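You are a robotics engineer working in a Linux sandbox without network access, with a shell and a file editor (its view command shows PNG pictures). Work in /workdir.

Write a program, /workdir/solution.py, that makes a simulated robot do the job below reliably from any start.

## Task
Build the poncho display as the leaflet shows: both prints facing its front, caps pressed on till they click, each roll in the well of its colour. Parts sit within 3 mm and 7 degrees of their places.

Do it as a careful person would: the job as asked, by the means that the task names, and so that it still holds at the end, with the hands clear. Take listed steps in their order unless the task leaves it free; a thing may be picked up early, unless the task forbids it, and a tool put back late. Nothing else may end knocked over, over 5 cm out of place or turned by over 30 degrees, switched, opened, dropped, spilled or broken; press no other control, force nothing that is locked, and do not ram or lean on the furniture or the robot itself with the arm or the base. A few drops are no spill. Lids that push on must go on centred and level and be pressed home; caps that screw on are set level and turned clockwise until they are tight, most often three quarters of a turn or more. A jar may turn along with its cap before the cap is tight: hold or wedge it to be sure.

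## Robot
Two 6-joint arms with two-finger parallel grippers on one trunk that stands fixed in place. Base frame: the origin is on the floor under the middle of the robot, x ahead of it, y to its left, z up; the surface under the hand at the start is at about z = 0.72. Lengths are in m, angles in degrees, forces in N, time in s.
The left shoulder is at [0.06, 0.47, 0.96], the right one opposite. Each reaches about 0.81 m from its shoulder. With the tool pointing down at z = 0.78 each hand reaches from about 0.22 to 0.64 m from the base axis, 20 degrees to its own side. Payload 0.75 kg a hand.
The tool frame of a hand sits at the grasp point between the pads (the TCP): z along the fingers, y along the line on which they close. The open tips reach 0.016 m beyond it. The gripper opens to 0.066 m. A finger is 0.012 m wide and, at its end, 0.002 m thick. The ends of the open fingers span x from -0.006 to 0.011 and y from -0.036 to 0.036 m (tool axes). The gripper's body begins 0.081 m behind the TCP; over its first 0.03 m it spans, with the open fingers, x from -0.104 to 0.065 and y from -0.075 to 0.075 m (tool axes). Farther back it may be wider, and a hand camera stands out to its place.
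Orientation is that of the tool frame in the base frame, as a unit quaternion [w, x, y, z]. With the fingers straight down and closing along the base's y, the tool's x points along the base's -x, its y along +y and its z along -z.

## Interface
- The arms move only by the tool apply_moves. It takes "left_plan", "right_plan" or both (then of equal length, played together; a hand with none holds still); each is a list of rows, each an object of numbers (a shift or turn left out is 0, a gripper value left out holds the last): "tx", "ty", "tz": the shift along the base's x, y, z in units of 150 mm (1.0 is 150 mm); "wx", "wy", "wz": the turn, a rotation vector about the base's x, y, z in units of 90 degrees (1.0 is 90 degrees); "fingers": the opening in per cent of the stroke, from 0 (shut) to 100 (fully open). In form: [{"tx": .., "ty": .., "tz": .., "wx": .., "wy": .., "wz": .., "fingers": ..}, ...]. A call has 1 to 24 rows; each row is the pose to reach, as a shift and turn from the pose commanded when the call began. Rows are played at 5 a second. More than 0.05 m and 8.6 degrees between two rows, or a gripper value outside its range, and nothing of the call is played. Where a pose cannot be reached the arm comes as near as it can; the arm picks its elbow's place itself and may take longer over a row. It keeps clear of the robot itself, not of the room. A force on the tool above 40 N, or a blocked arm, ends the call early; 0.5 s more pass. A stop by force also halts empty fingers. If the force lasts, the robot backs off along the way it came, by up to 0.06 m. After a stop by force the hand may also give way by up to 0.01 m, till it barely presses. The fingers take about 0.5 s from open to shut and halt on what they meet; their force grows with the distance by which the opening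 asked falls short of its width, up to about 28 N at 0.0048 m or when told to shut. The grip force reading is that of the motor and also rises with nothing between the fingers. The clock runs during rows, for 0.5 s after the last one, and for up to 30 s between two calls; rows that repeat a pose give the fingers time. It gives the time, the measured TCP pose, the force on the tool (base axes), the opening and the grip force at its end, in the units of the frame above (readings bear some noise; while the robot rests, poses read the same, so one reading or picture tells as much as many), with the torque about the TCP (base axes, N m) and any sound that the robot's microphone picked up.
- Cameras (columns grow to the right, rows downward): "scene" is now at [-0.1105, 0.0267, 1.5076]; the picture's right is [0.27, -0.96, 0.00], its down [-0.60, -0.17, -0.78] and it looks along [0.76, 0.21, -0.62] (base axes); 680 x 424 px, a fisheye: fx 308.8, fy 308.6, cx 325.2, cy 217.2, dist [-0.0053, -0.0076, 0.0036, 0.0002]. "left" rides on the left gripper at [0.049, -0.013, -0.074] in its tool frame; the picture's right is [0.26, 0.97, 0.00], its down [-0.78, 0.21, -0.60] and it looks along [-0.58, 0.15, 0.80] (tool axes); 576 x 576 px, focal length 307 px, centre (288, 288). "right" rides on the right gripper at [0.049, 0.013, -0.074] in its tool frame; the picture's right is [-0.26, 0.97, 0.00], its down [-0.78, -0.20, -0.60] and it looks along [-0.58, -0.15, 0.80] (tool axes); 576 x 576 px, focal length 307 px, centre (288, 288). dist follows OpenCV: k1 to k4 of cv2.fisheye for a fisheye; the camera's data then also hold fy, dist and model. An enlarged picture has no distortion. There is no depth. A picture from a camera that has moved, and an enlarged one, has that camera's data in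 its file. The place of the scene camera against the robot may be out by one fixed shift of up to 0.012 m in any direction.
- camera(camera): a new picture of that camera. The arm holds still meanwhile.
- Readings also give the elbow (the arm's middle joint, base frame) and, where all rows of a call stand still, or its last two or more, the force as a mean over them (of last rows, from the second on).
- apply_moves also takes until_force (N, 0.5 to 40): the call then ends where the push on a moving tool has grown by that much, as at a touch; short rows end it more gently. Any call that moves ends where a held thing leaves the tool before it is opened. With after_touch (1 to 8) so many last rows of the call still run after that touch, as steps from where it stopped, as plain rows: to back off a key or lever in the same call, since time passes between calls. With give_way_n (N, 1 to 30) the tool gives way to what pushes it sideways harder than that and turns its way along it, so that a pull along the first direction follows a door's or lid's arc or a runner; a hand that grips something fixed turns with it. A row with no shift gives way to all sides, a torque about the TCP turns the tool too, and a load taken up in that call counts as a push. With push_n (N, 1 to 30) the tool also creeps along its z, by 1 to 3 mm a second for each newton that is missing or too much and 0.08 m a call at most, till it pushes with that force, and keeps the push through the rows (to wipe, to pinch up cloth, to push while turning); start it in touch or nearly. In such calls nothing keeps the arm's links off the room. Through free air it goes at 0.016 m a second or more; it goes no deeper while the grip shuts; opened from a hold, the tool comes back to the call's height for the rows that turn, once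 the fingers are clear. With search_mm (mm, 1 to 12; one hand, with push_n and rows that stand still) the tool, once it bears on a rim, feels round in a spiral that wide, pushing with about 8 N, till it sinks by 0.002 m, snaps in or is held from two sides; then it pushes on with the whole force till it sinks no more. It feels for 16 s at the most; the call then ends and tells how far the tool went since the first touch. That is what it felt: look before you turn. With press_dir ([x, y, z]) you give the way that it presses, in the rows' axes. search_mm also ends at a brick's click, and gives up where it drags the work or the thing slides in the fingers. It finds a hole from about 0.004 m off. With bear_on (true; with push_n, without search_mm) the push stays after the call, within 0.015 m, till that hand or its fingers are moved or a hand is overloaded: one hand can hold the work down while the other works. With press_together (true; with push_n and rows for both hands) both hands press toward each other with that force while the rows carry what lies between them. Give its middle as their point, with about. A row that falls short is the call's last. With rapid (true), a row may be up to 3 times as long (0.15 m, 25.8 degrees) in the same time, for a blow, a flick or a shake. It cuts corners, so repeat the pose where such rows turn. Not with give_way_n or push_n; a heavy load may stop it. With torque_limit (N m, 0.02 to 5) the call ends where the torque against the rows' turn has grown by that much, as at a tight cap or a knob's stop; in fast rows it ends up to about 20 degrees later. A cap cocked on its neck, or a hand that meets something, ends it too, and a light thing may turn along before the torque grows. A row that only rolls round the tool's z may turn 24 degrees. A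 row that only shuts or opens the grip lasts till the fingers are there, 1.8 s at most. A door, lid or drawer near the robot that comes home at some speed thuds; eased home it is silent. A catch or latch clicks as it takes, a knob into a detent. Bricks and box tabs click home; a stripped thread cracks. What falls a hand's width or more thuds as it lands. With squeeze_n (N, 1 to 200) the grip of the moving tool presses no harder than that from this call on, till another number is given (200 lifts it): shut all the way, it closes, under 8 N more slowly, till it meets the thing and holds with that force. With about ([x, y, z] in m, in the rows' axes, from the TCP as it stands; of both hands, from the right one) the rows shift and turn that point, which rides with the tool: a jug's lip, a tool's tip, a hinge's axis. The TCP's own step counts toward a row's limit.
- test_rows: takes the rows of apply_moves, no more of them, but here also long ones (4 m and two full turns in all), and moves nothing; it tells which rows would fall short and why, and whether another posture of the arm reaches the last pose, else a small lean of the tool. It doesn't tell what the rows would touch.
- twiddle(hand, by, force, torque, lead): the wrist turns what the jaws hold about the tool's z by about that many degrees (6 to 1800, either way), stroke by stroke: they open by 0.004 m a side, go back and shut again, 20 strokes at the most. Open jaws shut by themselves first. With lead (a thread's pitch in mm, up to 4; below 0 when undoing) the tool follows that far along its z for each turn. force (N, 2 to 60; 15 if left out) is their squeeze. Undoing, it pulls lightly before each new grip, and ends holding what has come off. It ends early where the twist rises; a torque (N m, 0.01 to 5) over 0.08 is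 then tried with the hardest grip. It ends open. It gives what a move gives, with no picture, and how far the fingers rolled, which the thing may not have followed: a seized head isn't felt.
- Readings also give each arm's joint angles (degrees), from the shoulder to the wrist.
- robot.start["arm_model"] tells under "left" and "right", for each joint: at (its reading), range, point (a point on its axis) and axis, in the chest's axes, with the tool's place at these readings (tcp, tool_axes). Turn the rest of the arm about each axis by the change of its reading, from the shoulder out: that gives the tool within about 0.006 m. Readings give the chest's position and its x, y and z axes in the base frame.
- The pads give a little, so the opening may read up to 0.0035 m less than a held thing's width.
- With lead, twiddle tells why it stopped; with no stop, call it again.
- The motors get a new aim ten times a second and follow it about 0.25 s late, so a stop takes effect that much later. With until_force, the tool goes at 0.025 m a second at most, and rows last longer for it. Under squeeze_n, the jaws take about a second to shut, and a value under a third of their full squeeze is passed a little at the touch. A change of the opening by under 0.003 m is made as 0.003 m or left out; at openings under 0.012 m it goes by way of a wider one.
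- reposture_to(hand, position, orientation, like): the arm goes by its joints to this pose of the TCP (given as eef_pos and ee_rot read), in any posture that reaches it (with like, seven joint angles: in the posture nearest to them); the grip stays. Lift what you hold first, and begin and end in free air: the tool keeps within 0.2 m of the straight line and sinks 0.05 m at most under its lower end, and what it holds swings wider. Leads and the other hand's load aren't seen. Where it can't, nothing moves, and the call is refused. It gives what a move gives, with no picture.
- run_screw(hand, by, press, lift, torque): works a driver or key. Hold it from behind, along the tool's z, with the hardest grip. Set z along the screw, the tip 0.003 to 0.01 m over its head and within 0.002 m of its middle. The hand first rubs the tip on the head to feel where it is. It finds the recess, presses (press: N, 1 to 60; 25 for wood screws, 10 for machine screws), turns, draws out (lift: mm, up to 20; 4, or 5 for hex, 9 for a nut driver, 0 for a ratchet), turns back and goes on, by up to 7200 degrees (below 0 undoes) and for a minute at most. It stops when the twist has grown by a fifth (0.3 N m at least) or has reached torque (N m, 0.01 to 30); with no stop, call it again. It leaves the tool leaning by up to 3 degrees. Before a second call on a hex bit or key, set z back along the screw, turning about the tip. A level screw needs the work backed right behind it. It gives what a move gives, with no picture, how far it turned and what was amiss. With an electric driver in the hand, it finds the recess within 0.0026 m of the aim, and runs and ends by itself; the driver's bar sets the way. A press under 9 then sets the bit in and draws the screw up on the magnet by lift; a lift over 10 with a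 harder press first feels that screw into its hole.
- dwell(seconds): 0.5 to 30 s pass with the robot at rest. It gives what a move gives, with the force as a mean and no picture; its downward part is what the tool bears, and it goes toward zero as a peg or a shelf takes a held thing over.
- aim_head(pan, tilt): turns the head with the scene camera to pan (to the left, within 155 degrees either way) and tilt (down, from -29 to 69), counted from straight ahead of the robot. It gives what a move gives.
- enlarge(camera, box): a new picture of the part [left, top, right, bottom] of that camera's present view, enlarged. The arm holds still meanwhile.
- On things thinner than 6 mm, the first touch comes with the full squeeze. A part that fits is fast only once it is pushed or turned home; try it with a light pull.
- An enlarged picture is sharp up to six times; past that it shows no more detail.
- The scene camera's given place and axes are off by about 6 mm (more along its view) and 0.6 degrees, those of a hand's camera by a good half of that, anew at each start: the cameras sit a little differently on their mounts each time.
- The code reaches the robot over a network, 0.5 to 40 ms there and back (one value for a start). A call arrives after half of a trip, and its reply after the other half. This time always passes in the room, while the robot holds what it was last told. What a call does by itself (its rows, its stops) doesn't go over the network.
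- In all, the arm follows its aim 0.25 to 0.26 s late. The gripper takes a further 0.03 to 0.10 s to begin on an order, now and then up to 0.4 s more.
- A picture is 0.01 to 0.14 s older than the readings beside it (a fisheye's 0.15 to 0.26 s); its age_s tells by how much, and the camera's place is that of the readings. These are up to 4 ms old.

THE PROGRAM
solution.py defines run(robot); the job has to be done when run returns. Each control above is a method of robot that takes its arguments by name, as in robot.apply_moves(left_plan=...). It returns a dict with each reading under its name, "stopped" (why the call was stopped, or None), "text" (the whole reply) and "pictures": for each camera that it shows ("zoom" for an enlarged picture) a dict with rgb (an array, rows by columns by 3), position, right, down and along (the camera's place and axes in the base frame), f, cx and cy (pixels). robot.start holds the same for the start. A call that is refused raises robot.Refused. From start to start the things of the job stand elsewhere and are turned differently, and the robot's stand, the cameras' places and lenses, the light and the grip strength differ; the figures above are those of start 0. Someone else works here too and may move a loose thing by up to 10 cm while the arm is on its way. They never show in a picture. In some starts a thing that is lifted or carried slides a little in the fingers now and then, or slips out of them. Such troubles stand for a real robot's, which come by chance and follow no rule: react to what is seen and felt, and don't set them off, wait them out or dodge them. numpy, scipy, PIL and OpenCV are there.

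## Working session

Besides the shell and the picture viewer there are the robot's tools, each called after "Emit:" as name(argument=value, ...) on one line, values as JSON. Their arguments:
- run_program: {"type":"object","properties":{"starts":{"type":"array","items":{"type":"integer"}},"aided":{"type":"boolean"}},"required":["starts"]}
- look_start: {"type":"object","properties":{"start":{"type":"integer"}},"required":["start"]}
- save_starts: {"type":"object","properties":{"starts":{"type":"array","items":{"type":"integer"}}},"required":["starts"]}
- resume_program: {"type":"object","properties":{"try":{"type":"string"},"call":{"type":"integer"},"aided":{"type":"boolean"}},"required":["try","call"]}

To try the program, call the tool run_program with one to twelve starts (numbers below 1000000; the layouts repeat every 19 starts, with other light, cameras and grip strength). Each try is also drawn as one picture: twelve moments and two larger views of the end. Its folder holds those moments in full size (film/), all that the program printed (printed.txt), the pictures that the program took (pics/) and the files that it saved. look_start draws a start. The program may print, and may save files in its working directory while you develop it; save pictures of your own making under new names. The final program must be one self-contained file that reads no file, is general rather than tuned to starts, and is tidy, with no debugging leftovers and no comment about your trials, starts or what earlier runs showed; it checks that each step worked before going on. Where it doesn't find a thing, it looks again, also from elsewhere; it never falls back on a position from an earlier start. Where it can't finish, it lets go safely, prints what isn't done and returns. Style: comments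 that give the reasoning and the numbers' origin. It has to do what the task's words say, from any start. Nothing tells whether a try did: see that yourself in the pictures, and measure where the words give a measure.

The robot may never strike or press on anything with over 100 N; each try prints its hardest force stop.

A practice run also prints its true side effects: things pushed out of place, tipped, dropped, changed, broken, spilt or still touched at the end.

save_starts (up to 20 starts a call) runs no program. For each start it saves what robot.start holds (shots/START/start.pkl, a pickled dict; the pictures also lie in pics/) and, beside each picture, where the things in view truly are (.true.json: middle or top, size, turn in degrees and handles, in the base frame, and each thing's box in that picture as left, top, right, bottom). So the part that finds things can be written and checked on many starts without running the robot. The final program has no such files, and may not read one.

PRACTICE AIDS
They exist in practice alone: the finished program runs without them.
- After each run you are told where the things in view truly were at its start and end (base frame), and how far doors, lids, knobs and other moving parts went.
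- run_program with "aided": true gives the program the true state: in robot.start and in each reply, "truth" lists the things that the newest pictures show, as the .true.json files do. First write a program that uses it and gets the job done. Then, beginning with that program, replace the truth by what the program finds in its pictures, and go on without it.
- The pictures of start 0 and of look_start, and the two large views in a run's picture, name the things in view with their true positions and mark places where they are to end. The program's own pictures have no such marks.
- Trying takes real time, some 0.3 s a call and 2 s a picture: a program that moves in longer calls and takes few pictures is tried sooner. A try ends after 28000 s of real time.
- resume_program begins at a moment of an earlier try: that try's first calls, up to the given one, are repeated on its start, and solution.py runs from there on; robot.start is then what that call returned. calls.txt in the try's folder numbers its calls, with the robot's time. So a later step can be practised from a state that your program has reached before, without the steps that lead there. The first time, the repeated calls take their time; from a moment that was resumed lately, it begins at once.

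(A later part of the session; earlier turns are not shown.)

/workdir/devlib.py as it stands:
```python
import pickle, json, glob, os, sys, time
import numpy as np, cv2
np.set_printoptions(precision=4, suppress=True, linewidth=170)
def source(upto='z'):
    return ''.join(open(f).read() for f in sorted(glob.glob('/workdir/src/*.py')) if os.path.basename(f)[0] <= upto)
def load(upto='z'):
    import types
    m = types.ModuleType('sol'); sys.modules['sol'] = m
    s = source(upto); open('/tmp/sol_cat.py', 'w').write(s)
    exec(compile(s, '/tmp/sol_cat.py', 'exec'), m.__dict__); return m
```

Emit:
run_program(starts=[166,185,154,158,153,157,161,162,165,167,170,160])

```text
start 166: the program ran to its end; ended at 1184 s after 716 calls; force stops 0; side effects: none; picture: runs/023_start166/film.png
truly, at the start (base frame, m): display plinth middle [0.567, 0.033, 0.749], turned 70.0 degrees; display sign middle [0.509, -0.172, 0.797], turned -180.0 degrees; shelf strip middle [0.389, 0.048, 0.749], turned -90.0 degrees; grooved post middle [0.584, -0.252, 0.812], turned -180.0 degrees; grooved post middle [0.499, -0.252, 0.812], turned -180.0 degrees; red poncho roll middle [0.404, 0.288, 0.776], turned -90.0 degrees; orange poncho roll middle [0.584, 0.288, 0.776], turned -90.0 degrees; yellow poncho roll middle [0.494, 0.288, 0.776], turned -90.0 degrees; green poncho roll middle [0.403, 0.378, 0.776], turned -90.0 degrees; blue poncho roll middle [0.583, 0.378, 0.776], turned -90.0 degrees; purple poncho roll middle [0.493, 0.378, 0.776], turned -90.0 degrees; drop cap middle [0.39, -0.221, 0.746], turned -77.0 degrees; drop cap middle [0.39, -0.287, 0.746], turned -46.0 degrees; grey parts board middle [0.504, 0.048, 0.733], turned -90.0 degrees
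truly, at the end (base frame, m): display plinth middle [0.499, 0.031, 0.749], turned 90.0 degrees; display sign middle [0.45, 0.031, 0.837], turned 90.0 degrees; shelf strip middle [0.558, 0.03, 0.777], turned 90.0 degrees; grooved post middle [0.45, -0.109, 0.832], turned 90.0 degrees; grooved post middle [0.449, 0.17, 0.832], turned -90.0 degrees; red poncho roll middle [0.511, -0.093, 0.796], turned 165.0 degrees; orange poncho roll middle [0.511, -0.044, 0.796], turned -61.0 degrees; yellow poncho roll middle [0.511, 0.005, 0.796], turned -119.0 degrees; green poncho roll middle [0.51, 0.056, 0.796], turned 119.0 degrees; blue poncho roll middle [0.512, 0.105, 0.796], turned -120.0 degrees; purple poncho roll middle [0.512, 0.156, 0.796], turned -120.0 degrees; drop cap middle [0.449, 0.172, 0.924], turned -153.0 degrees; drop cap middle [0.45, -0.111, 0.925], turned 120.0 degrees
fit_strip: the strip has slid in the fingers
The display is built.

start 185: the program ran to its end; ended at 1102 s after 661 calls; force stops 0; side effects: none; picture: runs/023_start185/film.png
truly, at the start (base frame, m): display plinth middle [0.567, 0.033, 0.749], turned 70.0 degrees; display sign middle [0.509, -0.172, 0.797], turned -180.0 degrees; shelf strip middle [0.389, 0.048, 0.749], turned -90.0 degrees; grooved post middle [0.584, -0.252, 0.812], turned -180.0 degrees; grooved post middle [0.499, -0.252, 0.812], turned -180.0 degrees; red poncho roll middle [0.404, 0.288, 0.776], turned -90.0 degrees; orange poncho roll middle [0.584, 0.288, 0.776], turned -90.0 degrees; yellow poncho roll middle [0.494, 0.288, 0.776], turned -90.0 degrees; green poncho roll middle [0.403, 0.378, 0.776], turned -90.0 degrees; blue poncho roll middle [0.583, 0.378, 0.776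], turned -90.0 degrees; purple poncho roll middle [0.493, 0.378, 0.776], turned -90.0 degrees; drop cap middle [0.39, -0.221, 0.746], turned -77.0 degrees; drop cap middle [0.39, -0.287, 0.746], turned -46.0 degrees; grey parts board middle [0.504, 0.048, 0.733], turned -90.0 degrees
truly, at the end (base frame, m): display plinth middle [0.498, 0.027, 0.749], turned 90.0 degrees; display sign middle [0.449, 0.028, 0.837], turned 90.0 degrees; shelf strip middle [0.556, 0.027, 0.777], turned 90.0 degrees; grooved post middle [0.449, -0.113, 0.832], turned 90.0 degrees; grooved post middle [0.448, 0.167, 0.832], turned -90.0 degrees; red poncho roll middle [0.511, -0.098, 0.796], turned 165.0 degrees; orange poncho roll middle [0.511, -0.047, 0.796], turned -62.0 degrees; yellow poncho roll middle [0.509, 0.001, 0.796], turned 150.0 degrees; green poncho roll middle [0.509, 0.053, 0.796], turned 120.0 degrees; blue poncho roll middle [0.511, 0.102, 0.796], turned -119.0 degrees; purple poncho roll middle [0.51, 0.153, 0.796], turned -120.0 degrees; drop cap middle [0.448, 0.169, 0.925], turned 118.0 degrees; drop cap middle [0.449, -0.115, 0.924], turned 92.0 degrees
fit_roll: the orange roll is not where it should be
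The display is built.

start 154: the program ran to its end; ended at 943 s after 542 calls; force stops 0; side effects: none; picture: runs/023_start154/film.png
truly, at the start (base frame, m): display plinth middle [0.456, 0.043, 0.749], turned 84.0 degrees; display sign middle [0.4, -0.208, 0.797], turned 179.0 degrees; shelf strip middle [0.283, 0.014, 0.749], turned -91.0 degrees; grooved post middle [0.474, -0.289, 0.812], turned 179.0 degrees; grooved post middle [0.389, -0.288, 0.812], turned 179.0 degrees; red poncho roll middle [0.301, 0.254, 0.776], turned -91.0 degrees; orange poncho roll middle [0.481, 0.251, 0.776], turned -91.0 degrees; yellow poncho roll middle [0.391, 0.252, 0.776], turned -91.0 degrees; green poncho roll middle [0.302, 0.344, 0.776], turned -91.0 degrees; blue poncho roll middle [0.482, 0.341, 0.776], turned -91.0 degrees; purple poncho roll middle [0.392, 0.342, 0.776], turned -91.0 degrees; drop cap middle [0.307, -0.27, 0.746], turned -47.0 degrees; drop cap middle [0.293, -0.341, 0.746], turned 89.0 degrees; grey parts board middle [0.398, 0.012, 0.733], turned -91.0 degrees
truly, at the end (base frame, m): display plinth middle [0.423, -0.008, 0.749], turned 91.0 degrees; display sign middle [0.372, -0.009, 0.837], turned 91.0 degrees; shelf strip middle [0.48, -0.007, 0.777], turned 91.0 degrees; grooved post middle [0.376, -0.149, 0.832], turned 91.0 degrees; grooved post middle [0.369, 0.131, 0.832], turned -89.0 degrees; red poncho roll middle [0.438, -0.133, 0.796], turned 61.0 degrees; orange poncho roll middle [0.437, -0.082, 0.796], turned 75.0 degrees; yellow poncho roll middle [0.434, -0.033, 0.796], turned -45.0 degrees; green poncho roll middle [0.434, 0.016, 0.796], turned 105.0 degrees; blue poncho roll middle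 [0.434, 0.067, 0.796], turned -105.0 degrees; purple poncho roll middle [0.433, 0.117, 0.796], turned -74.0 degrees; drop cap middle [0.369, 0.133, 0.924], turned -77.0 degrees; drop cap middle [0.376, -0.151, 0.925], turned -166.0 degrees
fit_cap: stopped in row 2 (right hand): the held thing left the tool; the commanded pose is now the measured one
The display is built.

start 158: the program ran to its end; ended at 903 s after 508 calls; force stops 0; side effects: none; picture: runs/023_start158/film.png
truly, at the start (base frame, m): display plinth middle [0.496, 0.037, 0.749], turned 104.0 degrees; display sign middle [0.405, -0.21, 0.797], turned -180.0 degrees; shelf strip middle [0.285, 0.01, 0.749], turned -90.0 degrees; grooved post middle [0.48, -0.29, 0.812], turned -180.0 degrees; grooved post middle [0.395, -0.29, 0.812], turned -180.0 degrees; red poncho roll middle [0.3, 0.25, 0.776], turned -90.0 degrees; orange poncho roll middle [0.48, 0.25, 0.776], turned -90.0 degrees; yellow poncho roll middle [0.39, 0.25, 0.776], turned -90.0 degrees; green poncho roll middle [0.3, 0.34, 0.776], turned -90.0 degrees; blue poncho roll middle [0.48, 0.34, 0.776], turned -90.0 degrees; purple poncho roll middle [0.39, 0.34, 0.776], turned -90.0 degrees; drop cap middle [0.3, -0.275, 0.746], turned 90.0 degrees; drop cap middle [0.3, -0.345, 0.746], turned 90.0 degrees; grey parts board middle [0.4, 0.01, 0.733], turned -90.0 degrees
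truly, at the end (base frame, m): display plinth middle [0.436, -0.004, 0.749], turned 90.0 degrees; display sign middle [0.387, -0.004, 0.837], turned 90.0 degrees; shelf strip middle [0.494, -0.003, 0.777], turned 90.0 degrees; grooved post middle [0.387, -0.144, 0.832], turned 89.0 degrees; grooved post middle [0.386, 0.136, 0.832], turned -90.0 degrees; red poncho roll middle [0.448, -0.128, 0.796], turned -32.0 degrees; orange poncho roll middle [0.449, -0.078, 0.796], turned -163.0 degrees; yellow poncho roll middle [0.449, -0.029, 0.796], turned 140.0 degrees; green poncho roll middle [0.447, 0.022, 0.796], turned 73.0 degrees; blue poncho roll middle [0.448, 0.071, 0.796], turned 65.0 degrees; purple poncho roll middle [0.449, 0.12, 0.796], turned -74.0 degrees; drop cap middle [0.386, 0.138, 0.924], turned 91.0 degrees; drop cap middle [0.387, -0.146, 0.924], turned -166.0 degrees
The display is built.

start 153: the program ran to its end; ended at 904 s after 540 calls; force stops 0; side effects: none; picture: runs/023_start153/film.png
truly, at the start (base frame, m): display plinth middle [0.522, 0.04, 0.749], turned -91.0 degrees; display sign middle [0.451, -0.176, 0.797], turned 179.0 degrees; shelf strip middle [0.335, 0.046, 0.749], turned -91.0 degrees; grooved post middle [0.525, -0.257, 0.812], turned 179.0 degrees; grooved post middle [0.44, -0.256, 0.812], turned 179.0 degrees; red poncho roll middle [0.353, 0.285, 0.776], turned -91.0 degrees; orange poncho roll middle [0.533, 0.283, 0.776], turned -91.0 degrees; yellow poncho roll middle [0.443, 0.284, 0.776], turned -91.0 degrees; green poncho roll middle [0.354, 0.375, 0.776], turned -91.0 degrees; blue poncho roll middle [0.534, 0.373, 0.776], turned -91.0 degrees; purple poncho roll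 middle [0.444, 0.374, 0.776], turned -91.0 degrees; drop cap middle [0.355, -0.231, 0.746], turned -108.0 degrees; drop cap middle [0.345, -0.31, 0.746], turned 89.0 degrees; grey parts board middle [0.45, 0.044, 0.733], turned -91.0 degrees
truly, at the end (base frame, m): display plinth middle [0.445, 0.026, 0.749], turned -90.0 degrees; display sign middle [0.496, 0.027, 0.837], turned -90.0 degrees; shelf strip middle [0.388, 0.025, 0.777], turned -90.0 degrees; grooved post middle [0.495, 0.167, 0.832], turned -90.0 degrees; grooved post middle [0.496, -0.113, 0.832], turned 91.0 degrees; red poncho roll middle [0.433, 0.151, 0.796], turned 119.0 degrees; orange poncho roll middle [0.433, 0.101, 0.796], turned -16.0 degrees; yellow poncho roll middle [0.434, 0.05, 0.796], turned -151.0 degrees; green poncho roll middle [0.433, 0.0, 0.796], turned -16.0 degrees; blue poncho roll middle [0.434, -0.049, 0.796], turned -46.0 degrees; purple poncho roll middle [0.435, -0.099, 0.796], turned -32.0 degrees; drop cap middle [0.494, 0.169, 0.925], turned -124.0 degrees; drop cap middle [0.496, -0.115, 0.924], turned -152.0 degrees
fit_cap: the cap is not where it should be
The display is built.

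start 157: the program ran to its end; ended at 786 s after 451 calls; force stops 0; side effects: none; picture: runs/023_start157/film.png
truly, at the start (base frame, m): display plinth middle [0.439, -0.01, 0.749], turned -90.0 degrees; display sign middle [0.395, -0.23, 0.797], turned -180.0 degrees; shelf strip middle [0.274, -0.011, 0.749], turned -90.0 degrees; grooved post middle [0.471, -0.31, 0.812], turned -180.0 degrees; grooved post middle [0.386, -0.31, 0.812], turned -180.0 degrees; red poncho roll middle [0.287, 0.229, 0.776], turned -90.0 degrees; orange poncho roll middle [0.467, 0.23, 0.776], turned -90.0 degrees; yellow poncho roll middle [0.377, 0.23, 0.776], turned -90.0 degrees; green poncho roll middle [0.287, 0.319, 0.776], turned -90.0 degrees; blue poncho roll middle [0.467, 0.32, 0.776], turned -90.0 degrees; purple poncho roll middle [0.377, 0.32, 0.776], turned -90.0 degrees; drop cap middle [0.29, -0.296, 0.746], turned 90.0 degrees; drop cap middle [0.291, -0.366, 0.746], turned 90.0 degrees; grey parts board middle [0.389, -0.01, 0.733], turned -90.0 degrees
truly, at the end (base frame, m): display plinth middle [0.435, -0.012, 0.749], turned -92.0 degrees; display sign middle [0.485, -0.014, 0.837], turned -92.0 degrees; shelf strip middle [0.377, -0.009, 0.777], turned -92.0 degrees; grooved post middle [0.489, 0.126, 0.832], turned -92.0 degrees; grooved post middle [0.481, -0.153, 0.832], turned 88.0 degrees; red poncho roll middle [0.427, 0.112, 0.796], turned -31.0 degrees; orange poncho roll middle [0.426, 0.062, 0.796], turned 13.0 degrees; yellow poncho roll middle [0.425, 0.012, 0.796], turned 134.0 degrees; green poncho roll middle [0.423, -0.037, 0.796], turned 14.0 degrees; blue poncho roll middle [0.422, -0.087, 0.796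], turned -16.0 degrees; purple poncho roll middle [0.42, -0.138, 0.796], turned -31.0 degrees; drop cap middle [0.489, 0.128, 0.925], turned -77.0 degrees; drop cap middle [0.481, -0.155, 0.924], turned 15.0 degrees
fit_post: the post has slid in the fingers
The display is built.

start 161: the program ran to its end; ended at 748 s after 424 calls; force stops 0; side effects: none; picture: runs/023_start161/film.png
truly, at the start (base frame, m): display plinth middle [0.446, 0.01, 0.749], turned -91.0 degrees; display sign middle [0.396, -0.209, 0.797], turned 179.0 degrees; shelf strip middle [0.281, 0.014, 0.749], turned -91.0 degrees; grooved post middle [0.469, -0.29, 0.812], turned 179.0 degrees; grooved post middle [0.384, -0.288, 0.812], turned 179.0 degrees; red poncho roll middle [0.301, 0.254, 0.776], turned -91.0 degrees; orange poncho roll middle [0.481, 0.25, 0.776], turned -91.0 degrees; yellow poncho roll middle [0.391, 0.252, 0.776], turned -91.0 degrees; green poncho roll middle [0.303, 0.344, 0.776], turned -91.0 degrees; blue poncho roll middle [0.483, 0.34, 0.776], turned -91.0 degrees; purple poncho roll middle [0.393, 0.342, 0.776], turned -91.0 degrees; drop cap middle [0.298, -0.264, 0.746], turned 138.0 degrees; drop cap middle [0.288, -0.341, 0.746], turned 89.0 degrees; grey parts board middle [0.396, 0.012, 0.733], turned -91.0 degrees
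truly, at the end (base frame, m): display plinth middle [0.447, 0.01, 0.749], turned -91.0 degrees; display sign middle [0.496, 0.009, 0.837], turned -91.0 degrees; shelf strip middle [0.389, 0.011, 0.777], turned -92.0 degrees; grooved post middle [0.5, 0.149, 0.832], turned -92.0 degrees; grooved post middle [0.493, -0.131, 0.832], turned 88.0 degrees; red poncho roll middle [0.439, 0.135, 0.796], turned -33.0 degrees; orange poncho roll middle [0.437, 0.085, 0.796], turned -4.0 degrees; yellow poncho roll middle [0.436, 0.035, 0.796], turned 146.0 degrees; green poncho roll middle [0.434, -0.015, 0.796], turned -18.0 degrees; blue poncho roll middle [0.434, -0.065, 0.796], turned -18.0 degrees; purple poncho roll middle [0.432, -0.115, 0.796], turned -33.0 degrees; drop cap middle [0.5, 0.151, 0.925], turned 90.0 degrees; drop cap middle [0.493, -0.133, 0.924], turned -3.0 degrees
The display is built.

start 162: the program ran to its end; ended at 737 s after 415 calls; force stops 0; side effects: none; picture: runs/023_start162/film.png
truly, at the start (base frame, m): display plinth middle [0.419, 0.04, 0.749], turned -90.0 degrees; display sign middle [0.396, -0.165, 0.797], turned 179.0 degrees; shelf strip middle [0.28, 0.057, 0.749], turned -91.0 degrees; grooved post middle [0.469, -0.247, 0.812], turned 179.0 degrees; grooved post middle [0.384, -0.245, 0.812], turned 179.0 degrees; red poncho roll middle [0.301, 0.297, 0.776], turned -91.0 degrees; orange poncho roll middle [0.481, 0.293, 0.776], turned -91.0 degrees; yellow poncho roll middle [0.391, 0.295, 0.776], turned -91.0 degrees; green poncho roll middle [0.303, 0.387, 0.776], turned -91.0 degrees; blue poncho roll middle [0.482, 0.383, 0.776], turned -91.0 degrees; purple poncho roll middle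 [0.392, 0.385, 0.776], turned -91.0 degrees; drop cap middle [0.284, -0.219, 0.746], turned -54.0 degrees; drop cap middle [0.288, -0.298, 0.746], turned 89.0 degrees; grey parts board middle [0.395, 0.055, 0.733], turned -91.0 degrees
truly, at the end (base frame, m): display plinth middle [0.42, 0.04, 0.749], turned -91.0 degrees; display sign middle [0.47, 0.041, 0.837], turned -90.0 degrees; shelf strip middle [0.362, 0.04, 0.777], turned -90.0 degrees; grooved post middle [0.471, 0.18, 0.832], turned -91.0 degrees; grooved post middle [0.468, -0.1, 0.832], turned 89.0 degrees; red poncho roll middle [0.408, 0.164, 0.796], turned -32.0 degrees; orange poncho roll middle [0.409, 0.114, 0.796], turned -47.0 degrees; yellow poncho roll middle [0.409, 0.065, 0.796], turned 148.0 degrees; green poncho roll middle [0.408, 0.014, 0.796], turned -1.0 degrees; blue poncho roll middle [0.407, -0.035, 0.796], turned 14.0 degrees; purple poncho roll middle [0.407, -0.086, 0.796], turned -32.0 degrees; drop cap middle [0.471, 0.182, 0.925], turned 65.0 degrees; drop cap middle [0.468, -0.102, 0.925], turned -1.0 degrees
The display is built.

start 165: the program ran to its end; ended at 761 s after 436 calls; force stops 0; side effects: none; picture: runs/023_start165/film.png
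truly, at the start (base frame, m): display plinth middle [0.454, -0.01, 0.749], turned -91.0 degrees; display sign middle [0.406, -0.23, 0.797], turned 179.0 degrees; shelf strip middle [0.289, -0.008, 0.749], turned -91.0 degrees; grooved post middle [0.479, -0.311, 0.812], turned 179.0 degrees; grooved post middle [0.394, -0.31, 0.812], turned 179.0 degrees; red poncho roll middle [0.308, 0.232, 0.776], turned -91.0 degrees; orange poncho roll middle [0.488, 0.229, 0.776], turned -91.0 degrees; yellow poncho roll middle [0.398, 0.23, 0.776], turned -91.0 degrees; green poncho roll middle [0.309, 0.322, 0.776], turned -91.0 degrees; blue poncho roll middle [0.489, 0.319, 0.776], turned -91.0 degrees; purple poncho roll middle [0.399, 0.32, 0.776], turned -91.0 degrees; drop cap middle [0.3, -0.293, 0.746], turned 89.0 degrees; drop cap middle [0.291, -0.34, 0.746], turned 8.0 degrees; grey parts board middle [0.404, -0.01, 0.733], turned -91.0 degrees
truly, at the end (base frame, m): display plinth middle [0.455, -0.011, 0.749], turned -91.0 degrees; display sign middle [0.505, -0.012, 0.837], turned -91.0 degrees; shelf strip middle [0.397, -0.009, 0.777], turned -91.0 degrees; grooved post middle [0.508, 0.128, 0.832], turned -91.0 degrees; grooved post middle [0.502, -0.152, 0.832], turned 89.0 degrees; red poncho roll middle [0.446, 0.113, 0.796], turned -32.0 degrees; orange poncho roll middle [0.445, 0.063, 0.796], turned -2.0 degrees; yellow poncho roll middle [0.444, 0.013, 0.796], turned 148.0 degrees; green poncho roll middle [0.443, -0.037, 0.796], turned -17.0 degrees; blue poncho roll middle [0.441, -0.087, 0.796], turned -17.0 degrees; purple poncho roll middle [0.441, -0.137, 0.796], turned -31.0 degrees; drop cap middle [0.508, 0.13, 0.925], turned 104.0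 degrees; drop cap middle [0.502, -0.154, 0.924], turned -172.0 degrees
fit_cap: stopped in row 4 (left hand): the held thing left the tool; the commanded pose is now the measured one
The display is built.

start 167: the program ran to its end; ended at 854 s after 524 calls; force stops 0; side effects: none; picture: runs/023_start167/film.png
truly, at the start (base frame, m): display plinth middle [0.46, -0.039, 0.749], turned -86.0 degrees; display sign middle [0.397, -0.237, 0.797], turned -179.0 degrees; shelf strip middle [0.275, -0.018, 0.749], turned -89.0 degrees; grooved post middle [0.473, -0.317, 0.812], turned -179.0 degrees; grooved post middle [0.388, -0.317, 0.812], turned -179.0 degrees; red poncho roll middle [0.288, 0.222, 0.776], turned -89.0 degrees; orange poncho roll middle [0.468, 0.223, 0.776], turned -89.0 degrees; yellow poncho roll middle [0.378, 0.223, 0.776], turned -89.0 degrees; green poncho roll middle [0.287, 0.312, 0.776], turned -89.0 degrees; blue poncho roll middle [0.467, 0.313, 0.776], turned -89.0 degrees; purple poncho roll middle [0.377, 0.313, 0.776], turned -89.0 degrees; drop cap middle [0.284, -0.293, 0.746], turned 131.0 degrees; drop cap middle [0.293, -0.373, 0.746], turned 91.0 degrees; grey parts board middle [0.39, -0.017, 0.733], turned -89.0 degrees
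truly, at the end (base frame, m): display plinth middle [0.433, -0.002, 0.749], turned -90.0 degrees; display sign middle [0.483, -0.002, 0.837], turned -90.0 degrees; shelf strip middle [0.376, -0.001, 0.777], turned -90.0 degrees; grooved post middle [0.483, 0.138, 0.832], turned -90.0 degrees; grooved post middle [0.484, -0.142, 0.832], turned 90.0 degrees; red poncho roll middle [0.421, 0.123, 0.796], turned -29.0 degrees; orange poncho roll middle [0.422, 0.072, 0.796], turned 16.0 degrees; yellow poncho roll middle [0.422, 0.022, 0.796], turned 136.0 degrees; green poncho roll middle [0.423, -0.028, 0.796], turned 16.0 degrees; blue poncho roll middle [0.423, -0.078, 0.796], turned -15.0 degrees; purple poncho roll middle [0.423, -0.128, 0.796], turned -30.0 degrees; drop cap middle [0.483, 0.14, 0.924], turned 162.0 degrees; drop cap middle [0.484, -0.144, 0.925], turned 2.0 degrees
fit_cap: stopped in row 4 (right hand): the held thing left the tool; the commanded pose is now the measured one
The display is built.

start 170: the program ran to its end; ended at 962 s after 580 calls; force stops 0; side effects: none; picture: runs/023_start170/film.png
truly, at the start (base frame, m): display plinth middle [0.599, -0.077, 0.749], turned -94.0 degrees; display sign middle [0.493, -0.33, 0.797], turned -180.0 degrees; shelf strip middle [0.373, -0.11, 0.749], turned -90.0 degrees; grooved post middle [0.568, -0.41, 0.812], turned -180.0 degrees; grooved post middle [0.483, -0.41, 0.812], turned -180.0 degrees; red poncho roll middle [0.388, 0.13, 0.776], turned -90.0 degrees; orange poncho roll middle [0.568, 0.13, 0.776], turned -90.0 degrees; yellow poncho roll middle [0.478, 0.13, 0.776], turned -90.0 degrees; green poncho roll middle [0.388, 0.22, 0.776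], turned -90.0 degrees; blue poncho roll middle [0.568, 0.22, 0.776], turned -90.0 degrees; purple poncho roll middle [0.478, 0.22, 0.776], turned -90.0 degrees; drop cap middle [0.388, -0.395, 0.746], turned 90.0 degrees; drop cap middle [0.386, -0.454, 0.746], turned 89.0 degrees; grey parts board middle [0.488, -0.11, 0.733], turned -90.0 degrees
truly, at the end (base frame, m): display plinth middle [0.483, -0.073, 0.749], turned -90.0 degrees; display sign middle [0.533, -0.073, 0.837], turned -90.0 degrees; shelf strip middle [0.425, -0.072, 0.777], turned -90.0 degrees; grooved post middle [0.533, 0.067, 0.832], turned -90.0 degrees; grooved post middle [0.532, -0.213, 0.832], turned 89.0 degrees; red poncho roll middle [0.472, 0.052, 0.796], turned -60.0 degrees; orange poncho roll middle [0.472, 0.001, 0.796], turned -75.0 degrees; yellow poncho roll middle [0.471, -0.049, 0.796], turned -46.0 degrees; green poncho roll middle [0.472, -0.099, 0.796], turned 15.0 degrees; blue poncho roll middle [0.472, -0.147, 0.796], turned -135.0 degrees; purple poncho roll middle [0.471, -0.197, 0.796], turned -91.0 degrees; drop cap middle [0.533, 0.069, 0.925], turned -107.0 degrees; drop cap middle [0.533, -0.215, 0.925], turned 29.0 degrees
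fit_cap: the cap is not where it should be
The display is built.

start 160: the program ran to its end; ended at 879 s after 532 calls; force stops 0; side effects: none; picture: runs/023_start160/film.png
truly, at the start (base frame, m): display plinth middle [0.55, 0.01, 0.749], turned -90.0 degrees; display sign middle [0.505, -0.21, 0.797], turned -180.0 degrees; shelf strip middle [0.385, 0.01, 0.749], turned -90.0 degrees; grooved post middle [0.58, -0.29, 0.812], turned 180.0 degrees; grooved post middle [0.495, -0.29, 0.812], turned 180.0 degrees; red poncho roll middle [0.4, 0.25, 0.776], turned -90.0 degrees; orange poncho roll middle [0.58, 0.25, 0.776], turned -90.0 degrees; yellow poncho roll middle [0.49, 0.25, 0.776], turned -90.0 degrees; green poncho roll middle [0.4, 0.34, 0.776], turned -90.0 degrees; blue poncho roll middle [0.58, 0.34, 0.776], turned -90.0 degrees; purple poncho roll middle [0.49, 0.34, 0.776], turned -90.0 degrees; drop cap middle [0.4, -0.275, 0.746], turned 90.0 degrees; drop cap middle [0.41, -0.348, 0.746], turned -33.0 degrees; grey parts board middle [0.5, 0.01, 0.733], turned -90.0 degrees
truly, at the end (base frame, m): display plinth middle [0.495, 0.005, 0.749], turned -89.0 degrees; display sign middle [0.545, 0.005, 0.837], turned -89.0 degrees; shelf strip middle [0.437, 0.004, 0.777], turned -89.0 degrees; grooved post middle [0.543, 0.145, 0.832], turned -89.0 degrees; grooved post middle [0.546, -0.135, 0.832], turned 91.0 degrees; red poncho roll middle [0.482, 0.129, 0.796], turned 151.0 degrees; orange poncho roll middle [0.483, 0.078, 0.796], turned -56.0 degrees; yellow poncho roll middle [0.483, 0.03, 0.796], turned -59.0 degrees; green poncho roll middle [0.484, -0.021, 0.796], turned 3.0 degrees; blue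 poncho roll middle [0.485, -0.072, 0.796], turned -74.0 degrees; purple poncho roll middle [0.485, -0.119, 0.796], turned -96.0 degrees; drop cap middle [0.543, 0.147, 0.924], turned -121.0 degrees; drop cap middle [0.546, -0.137, 0.924], turned -108.0 degrees
fit_sign: the sign has slid in the fingers
The display is built.
```

```bash
cd /workdir; ls runs/023_start166; cat ck.py | head -40; grep -l "truly" -r runs/023_start166 | head
```

```text
calls.txt
ck_159_step5.pkl
ck_201_step6.pkl
ck_20_step1.pkl
ck_228_step7.pkl
ck_22_step2.pkl
ck_265_step8.pkl
ck_318_step9.pkl
ck_354_step10.pkl
ck_35_step3.pkl
ck_465_step11.pkl
ck_52_step4.pkl
ck_540_step12.pkl
ck_589_step13.pkl
ck_611_step14.pkl
ck_640_step15.pkl
ck_664_step16.pkl
ck_688_step17.pkl
ck_711_step18.pkl
ck_714_step19.pkl
ck_716_step20.pkl
dev.pkl
dev.txt
film
film.png
pics
printed.txt
solution.py
"""load a checkpoint into the current source"""
from devlib import *
S=load('z'); globals().update({k:v for k,v in S.__dict__.items() if not k.startswith('__')})
class _R:
    class Refused(Exception): pass
def ck(run,step):
    path=glob.glob(f'/workdir/runs/{run}/ck_*_step{step}.pkl')[0]
    class U(pickle.Unpickler):
        def persistent_load(s,p): return _R() if p[0]=='robot' else S.__dict__[p[1]]
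    j=U(open(path,'rb')).load()[0]; j.planner.__dict__.setdefault('tried',[]); return j
def desc(g): return f"x{g[0,3]*1e3:.0f} z{g[2,3]*1e3:.0f} l{np.degrees(np.arccos(np.clip(-g[2,2],-1,1))):.0f} h{np.degrees(np.arctan2(g[1,2],g[0,2])):.0f}{'r' if g[2,0]>1e-6 else ''}"
def table(j,arm,part,berth,grips):
    seated=berth.seats[:,None]@grips
    stages=np.stack([seated,seated@shift(z=-BACK),berth.lifted()[:,None]@grips])
    joints,span=joints_for(arm.hand,stages); st=strain(joints,span).max(0)
    obs=j.planner.obstacles(but=part)
    gap=np.min([arm_gaps(arm.hand,s.reshape(-1,6),part.shape.opening,obs).reshape(st.shape) for s in joints],0)
    return st,gap,span.max(0),joints
runs/023_start166/solution.py
```

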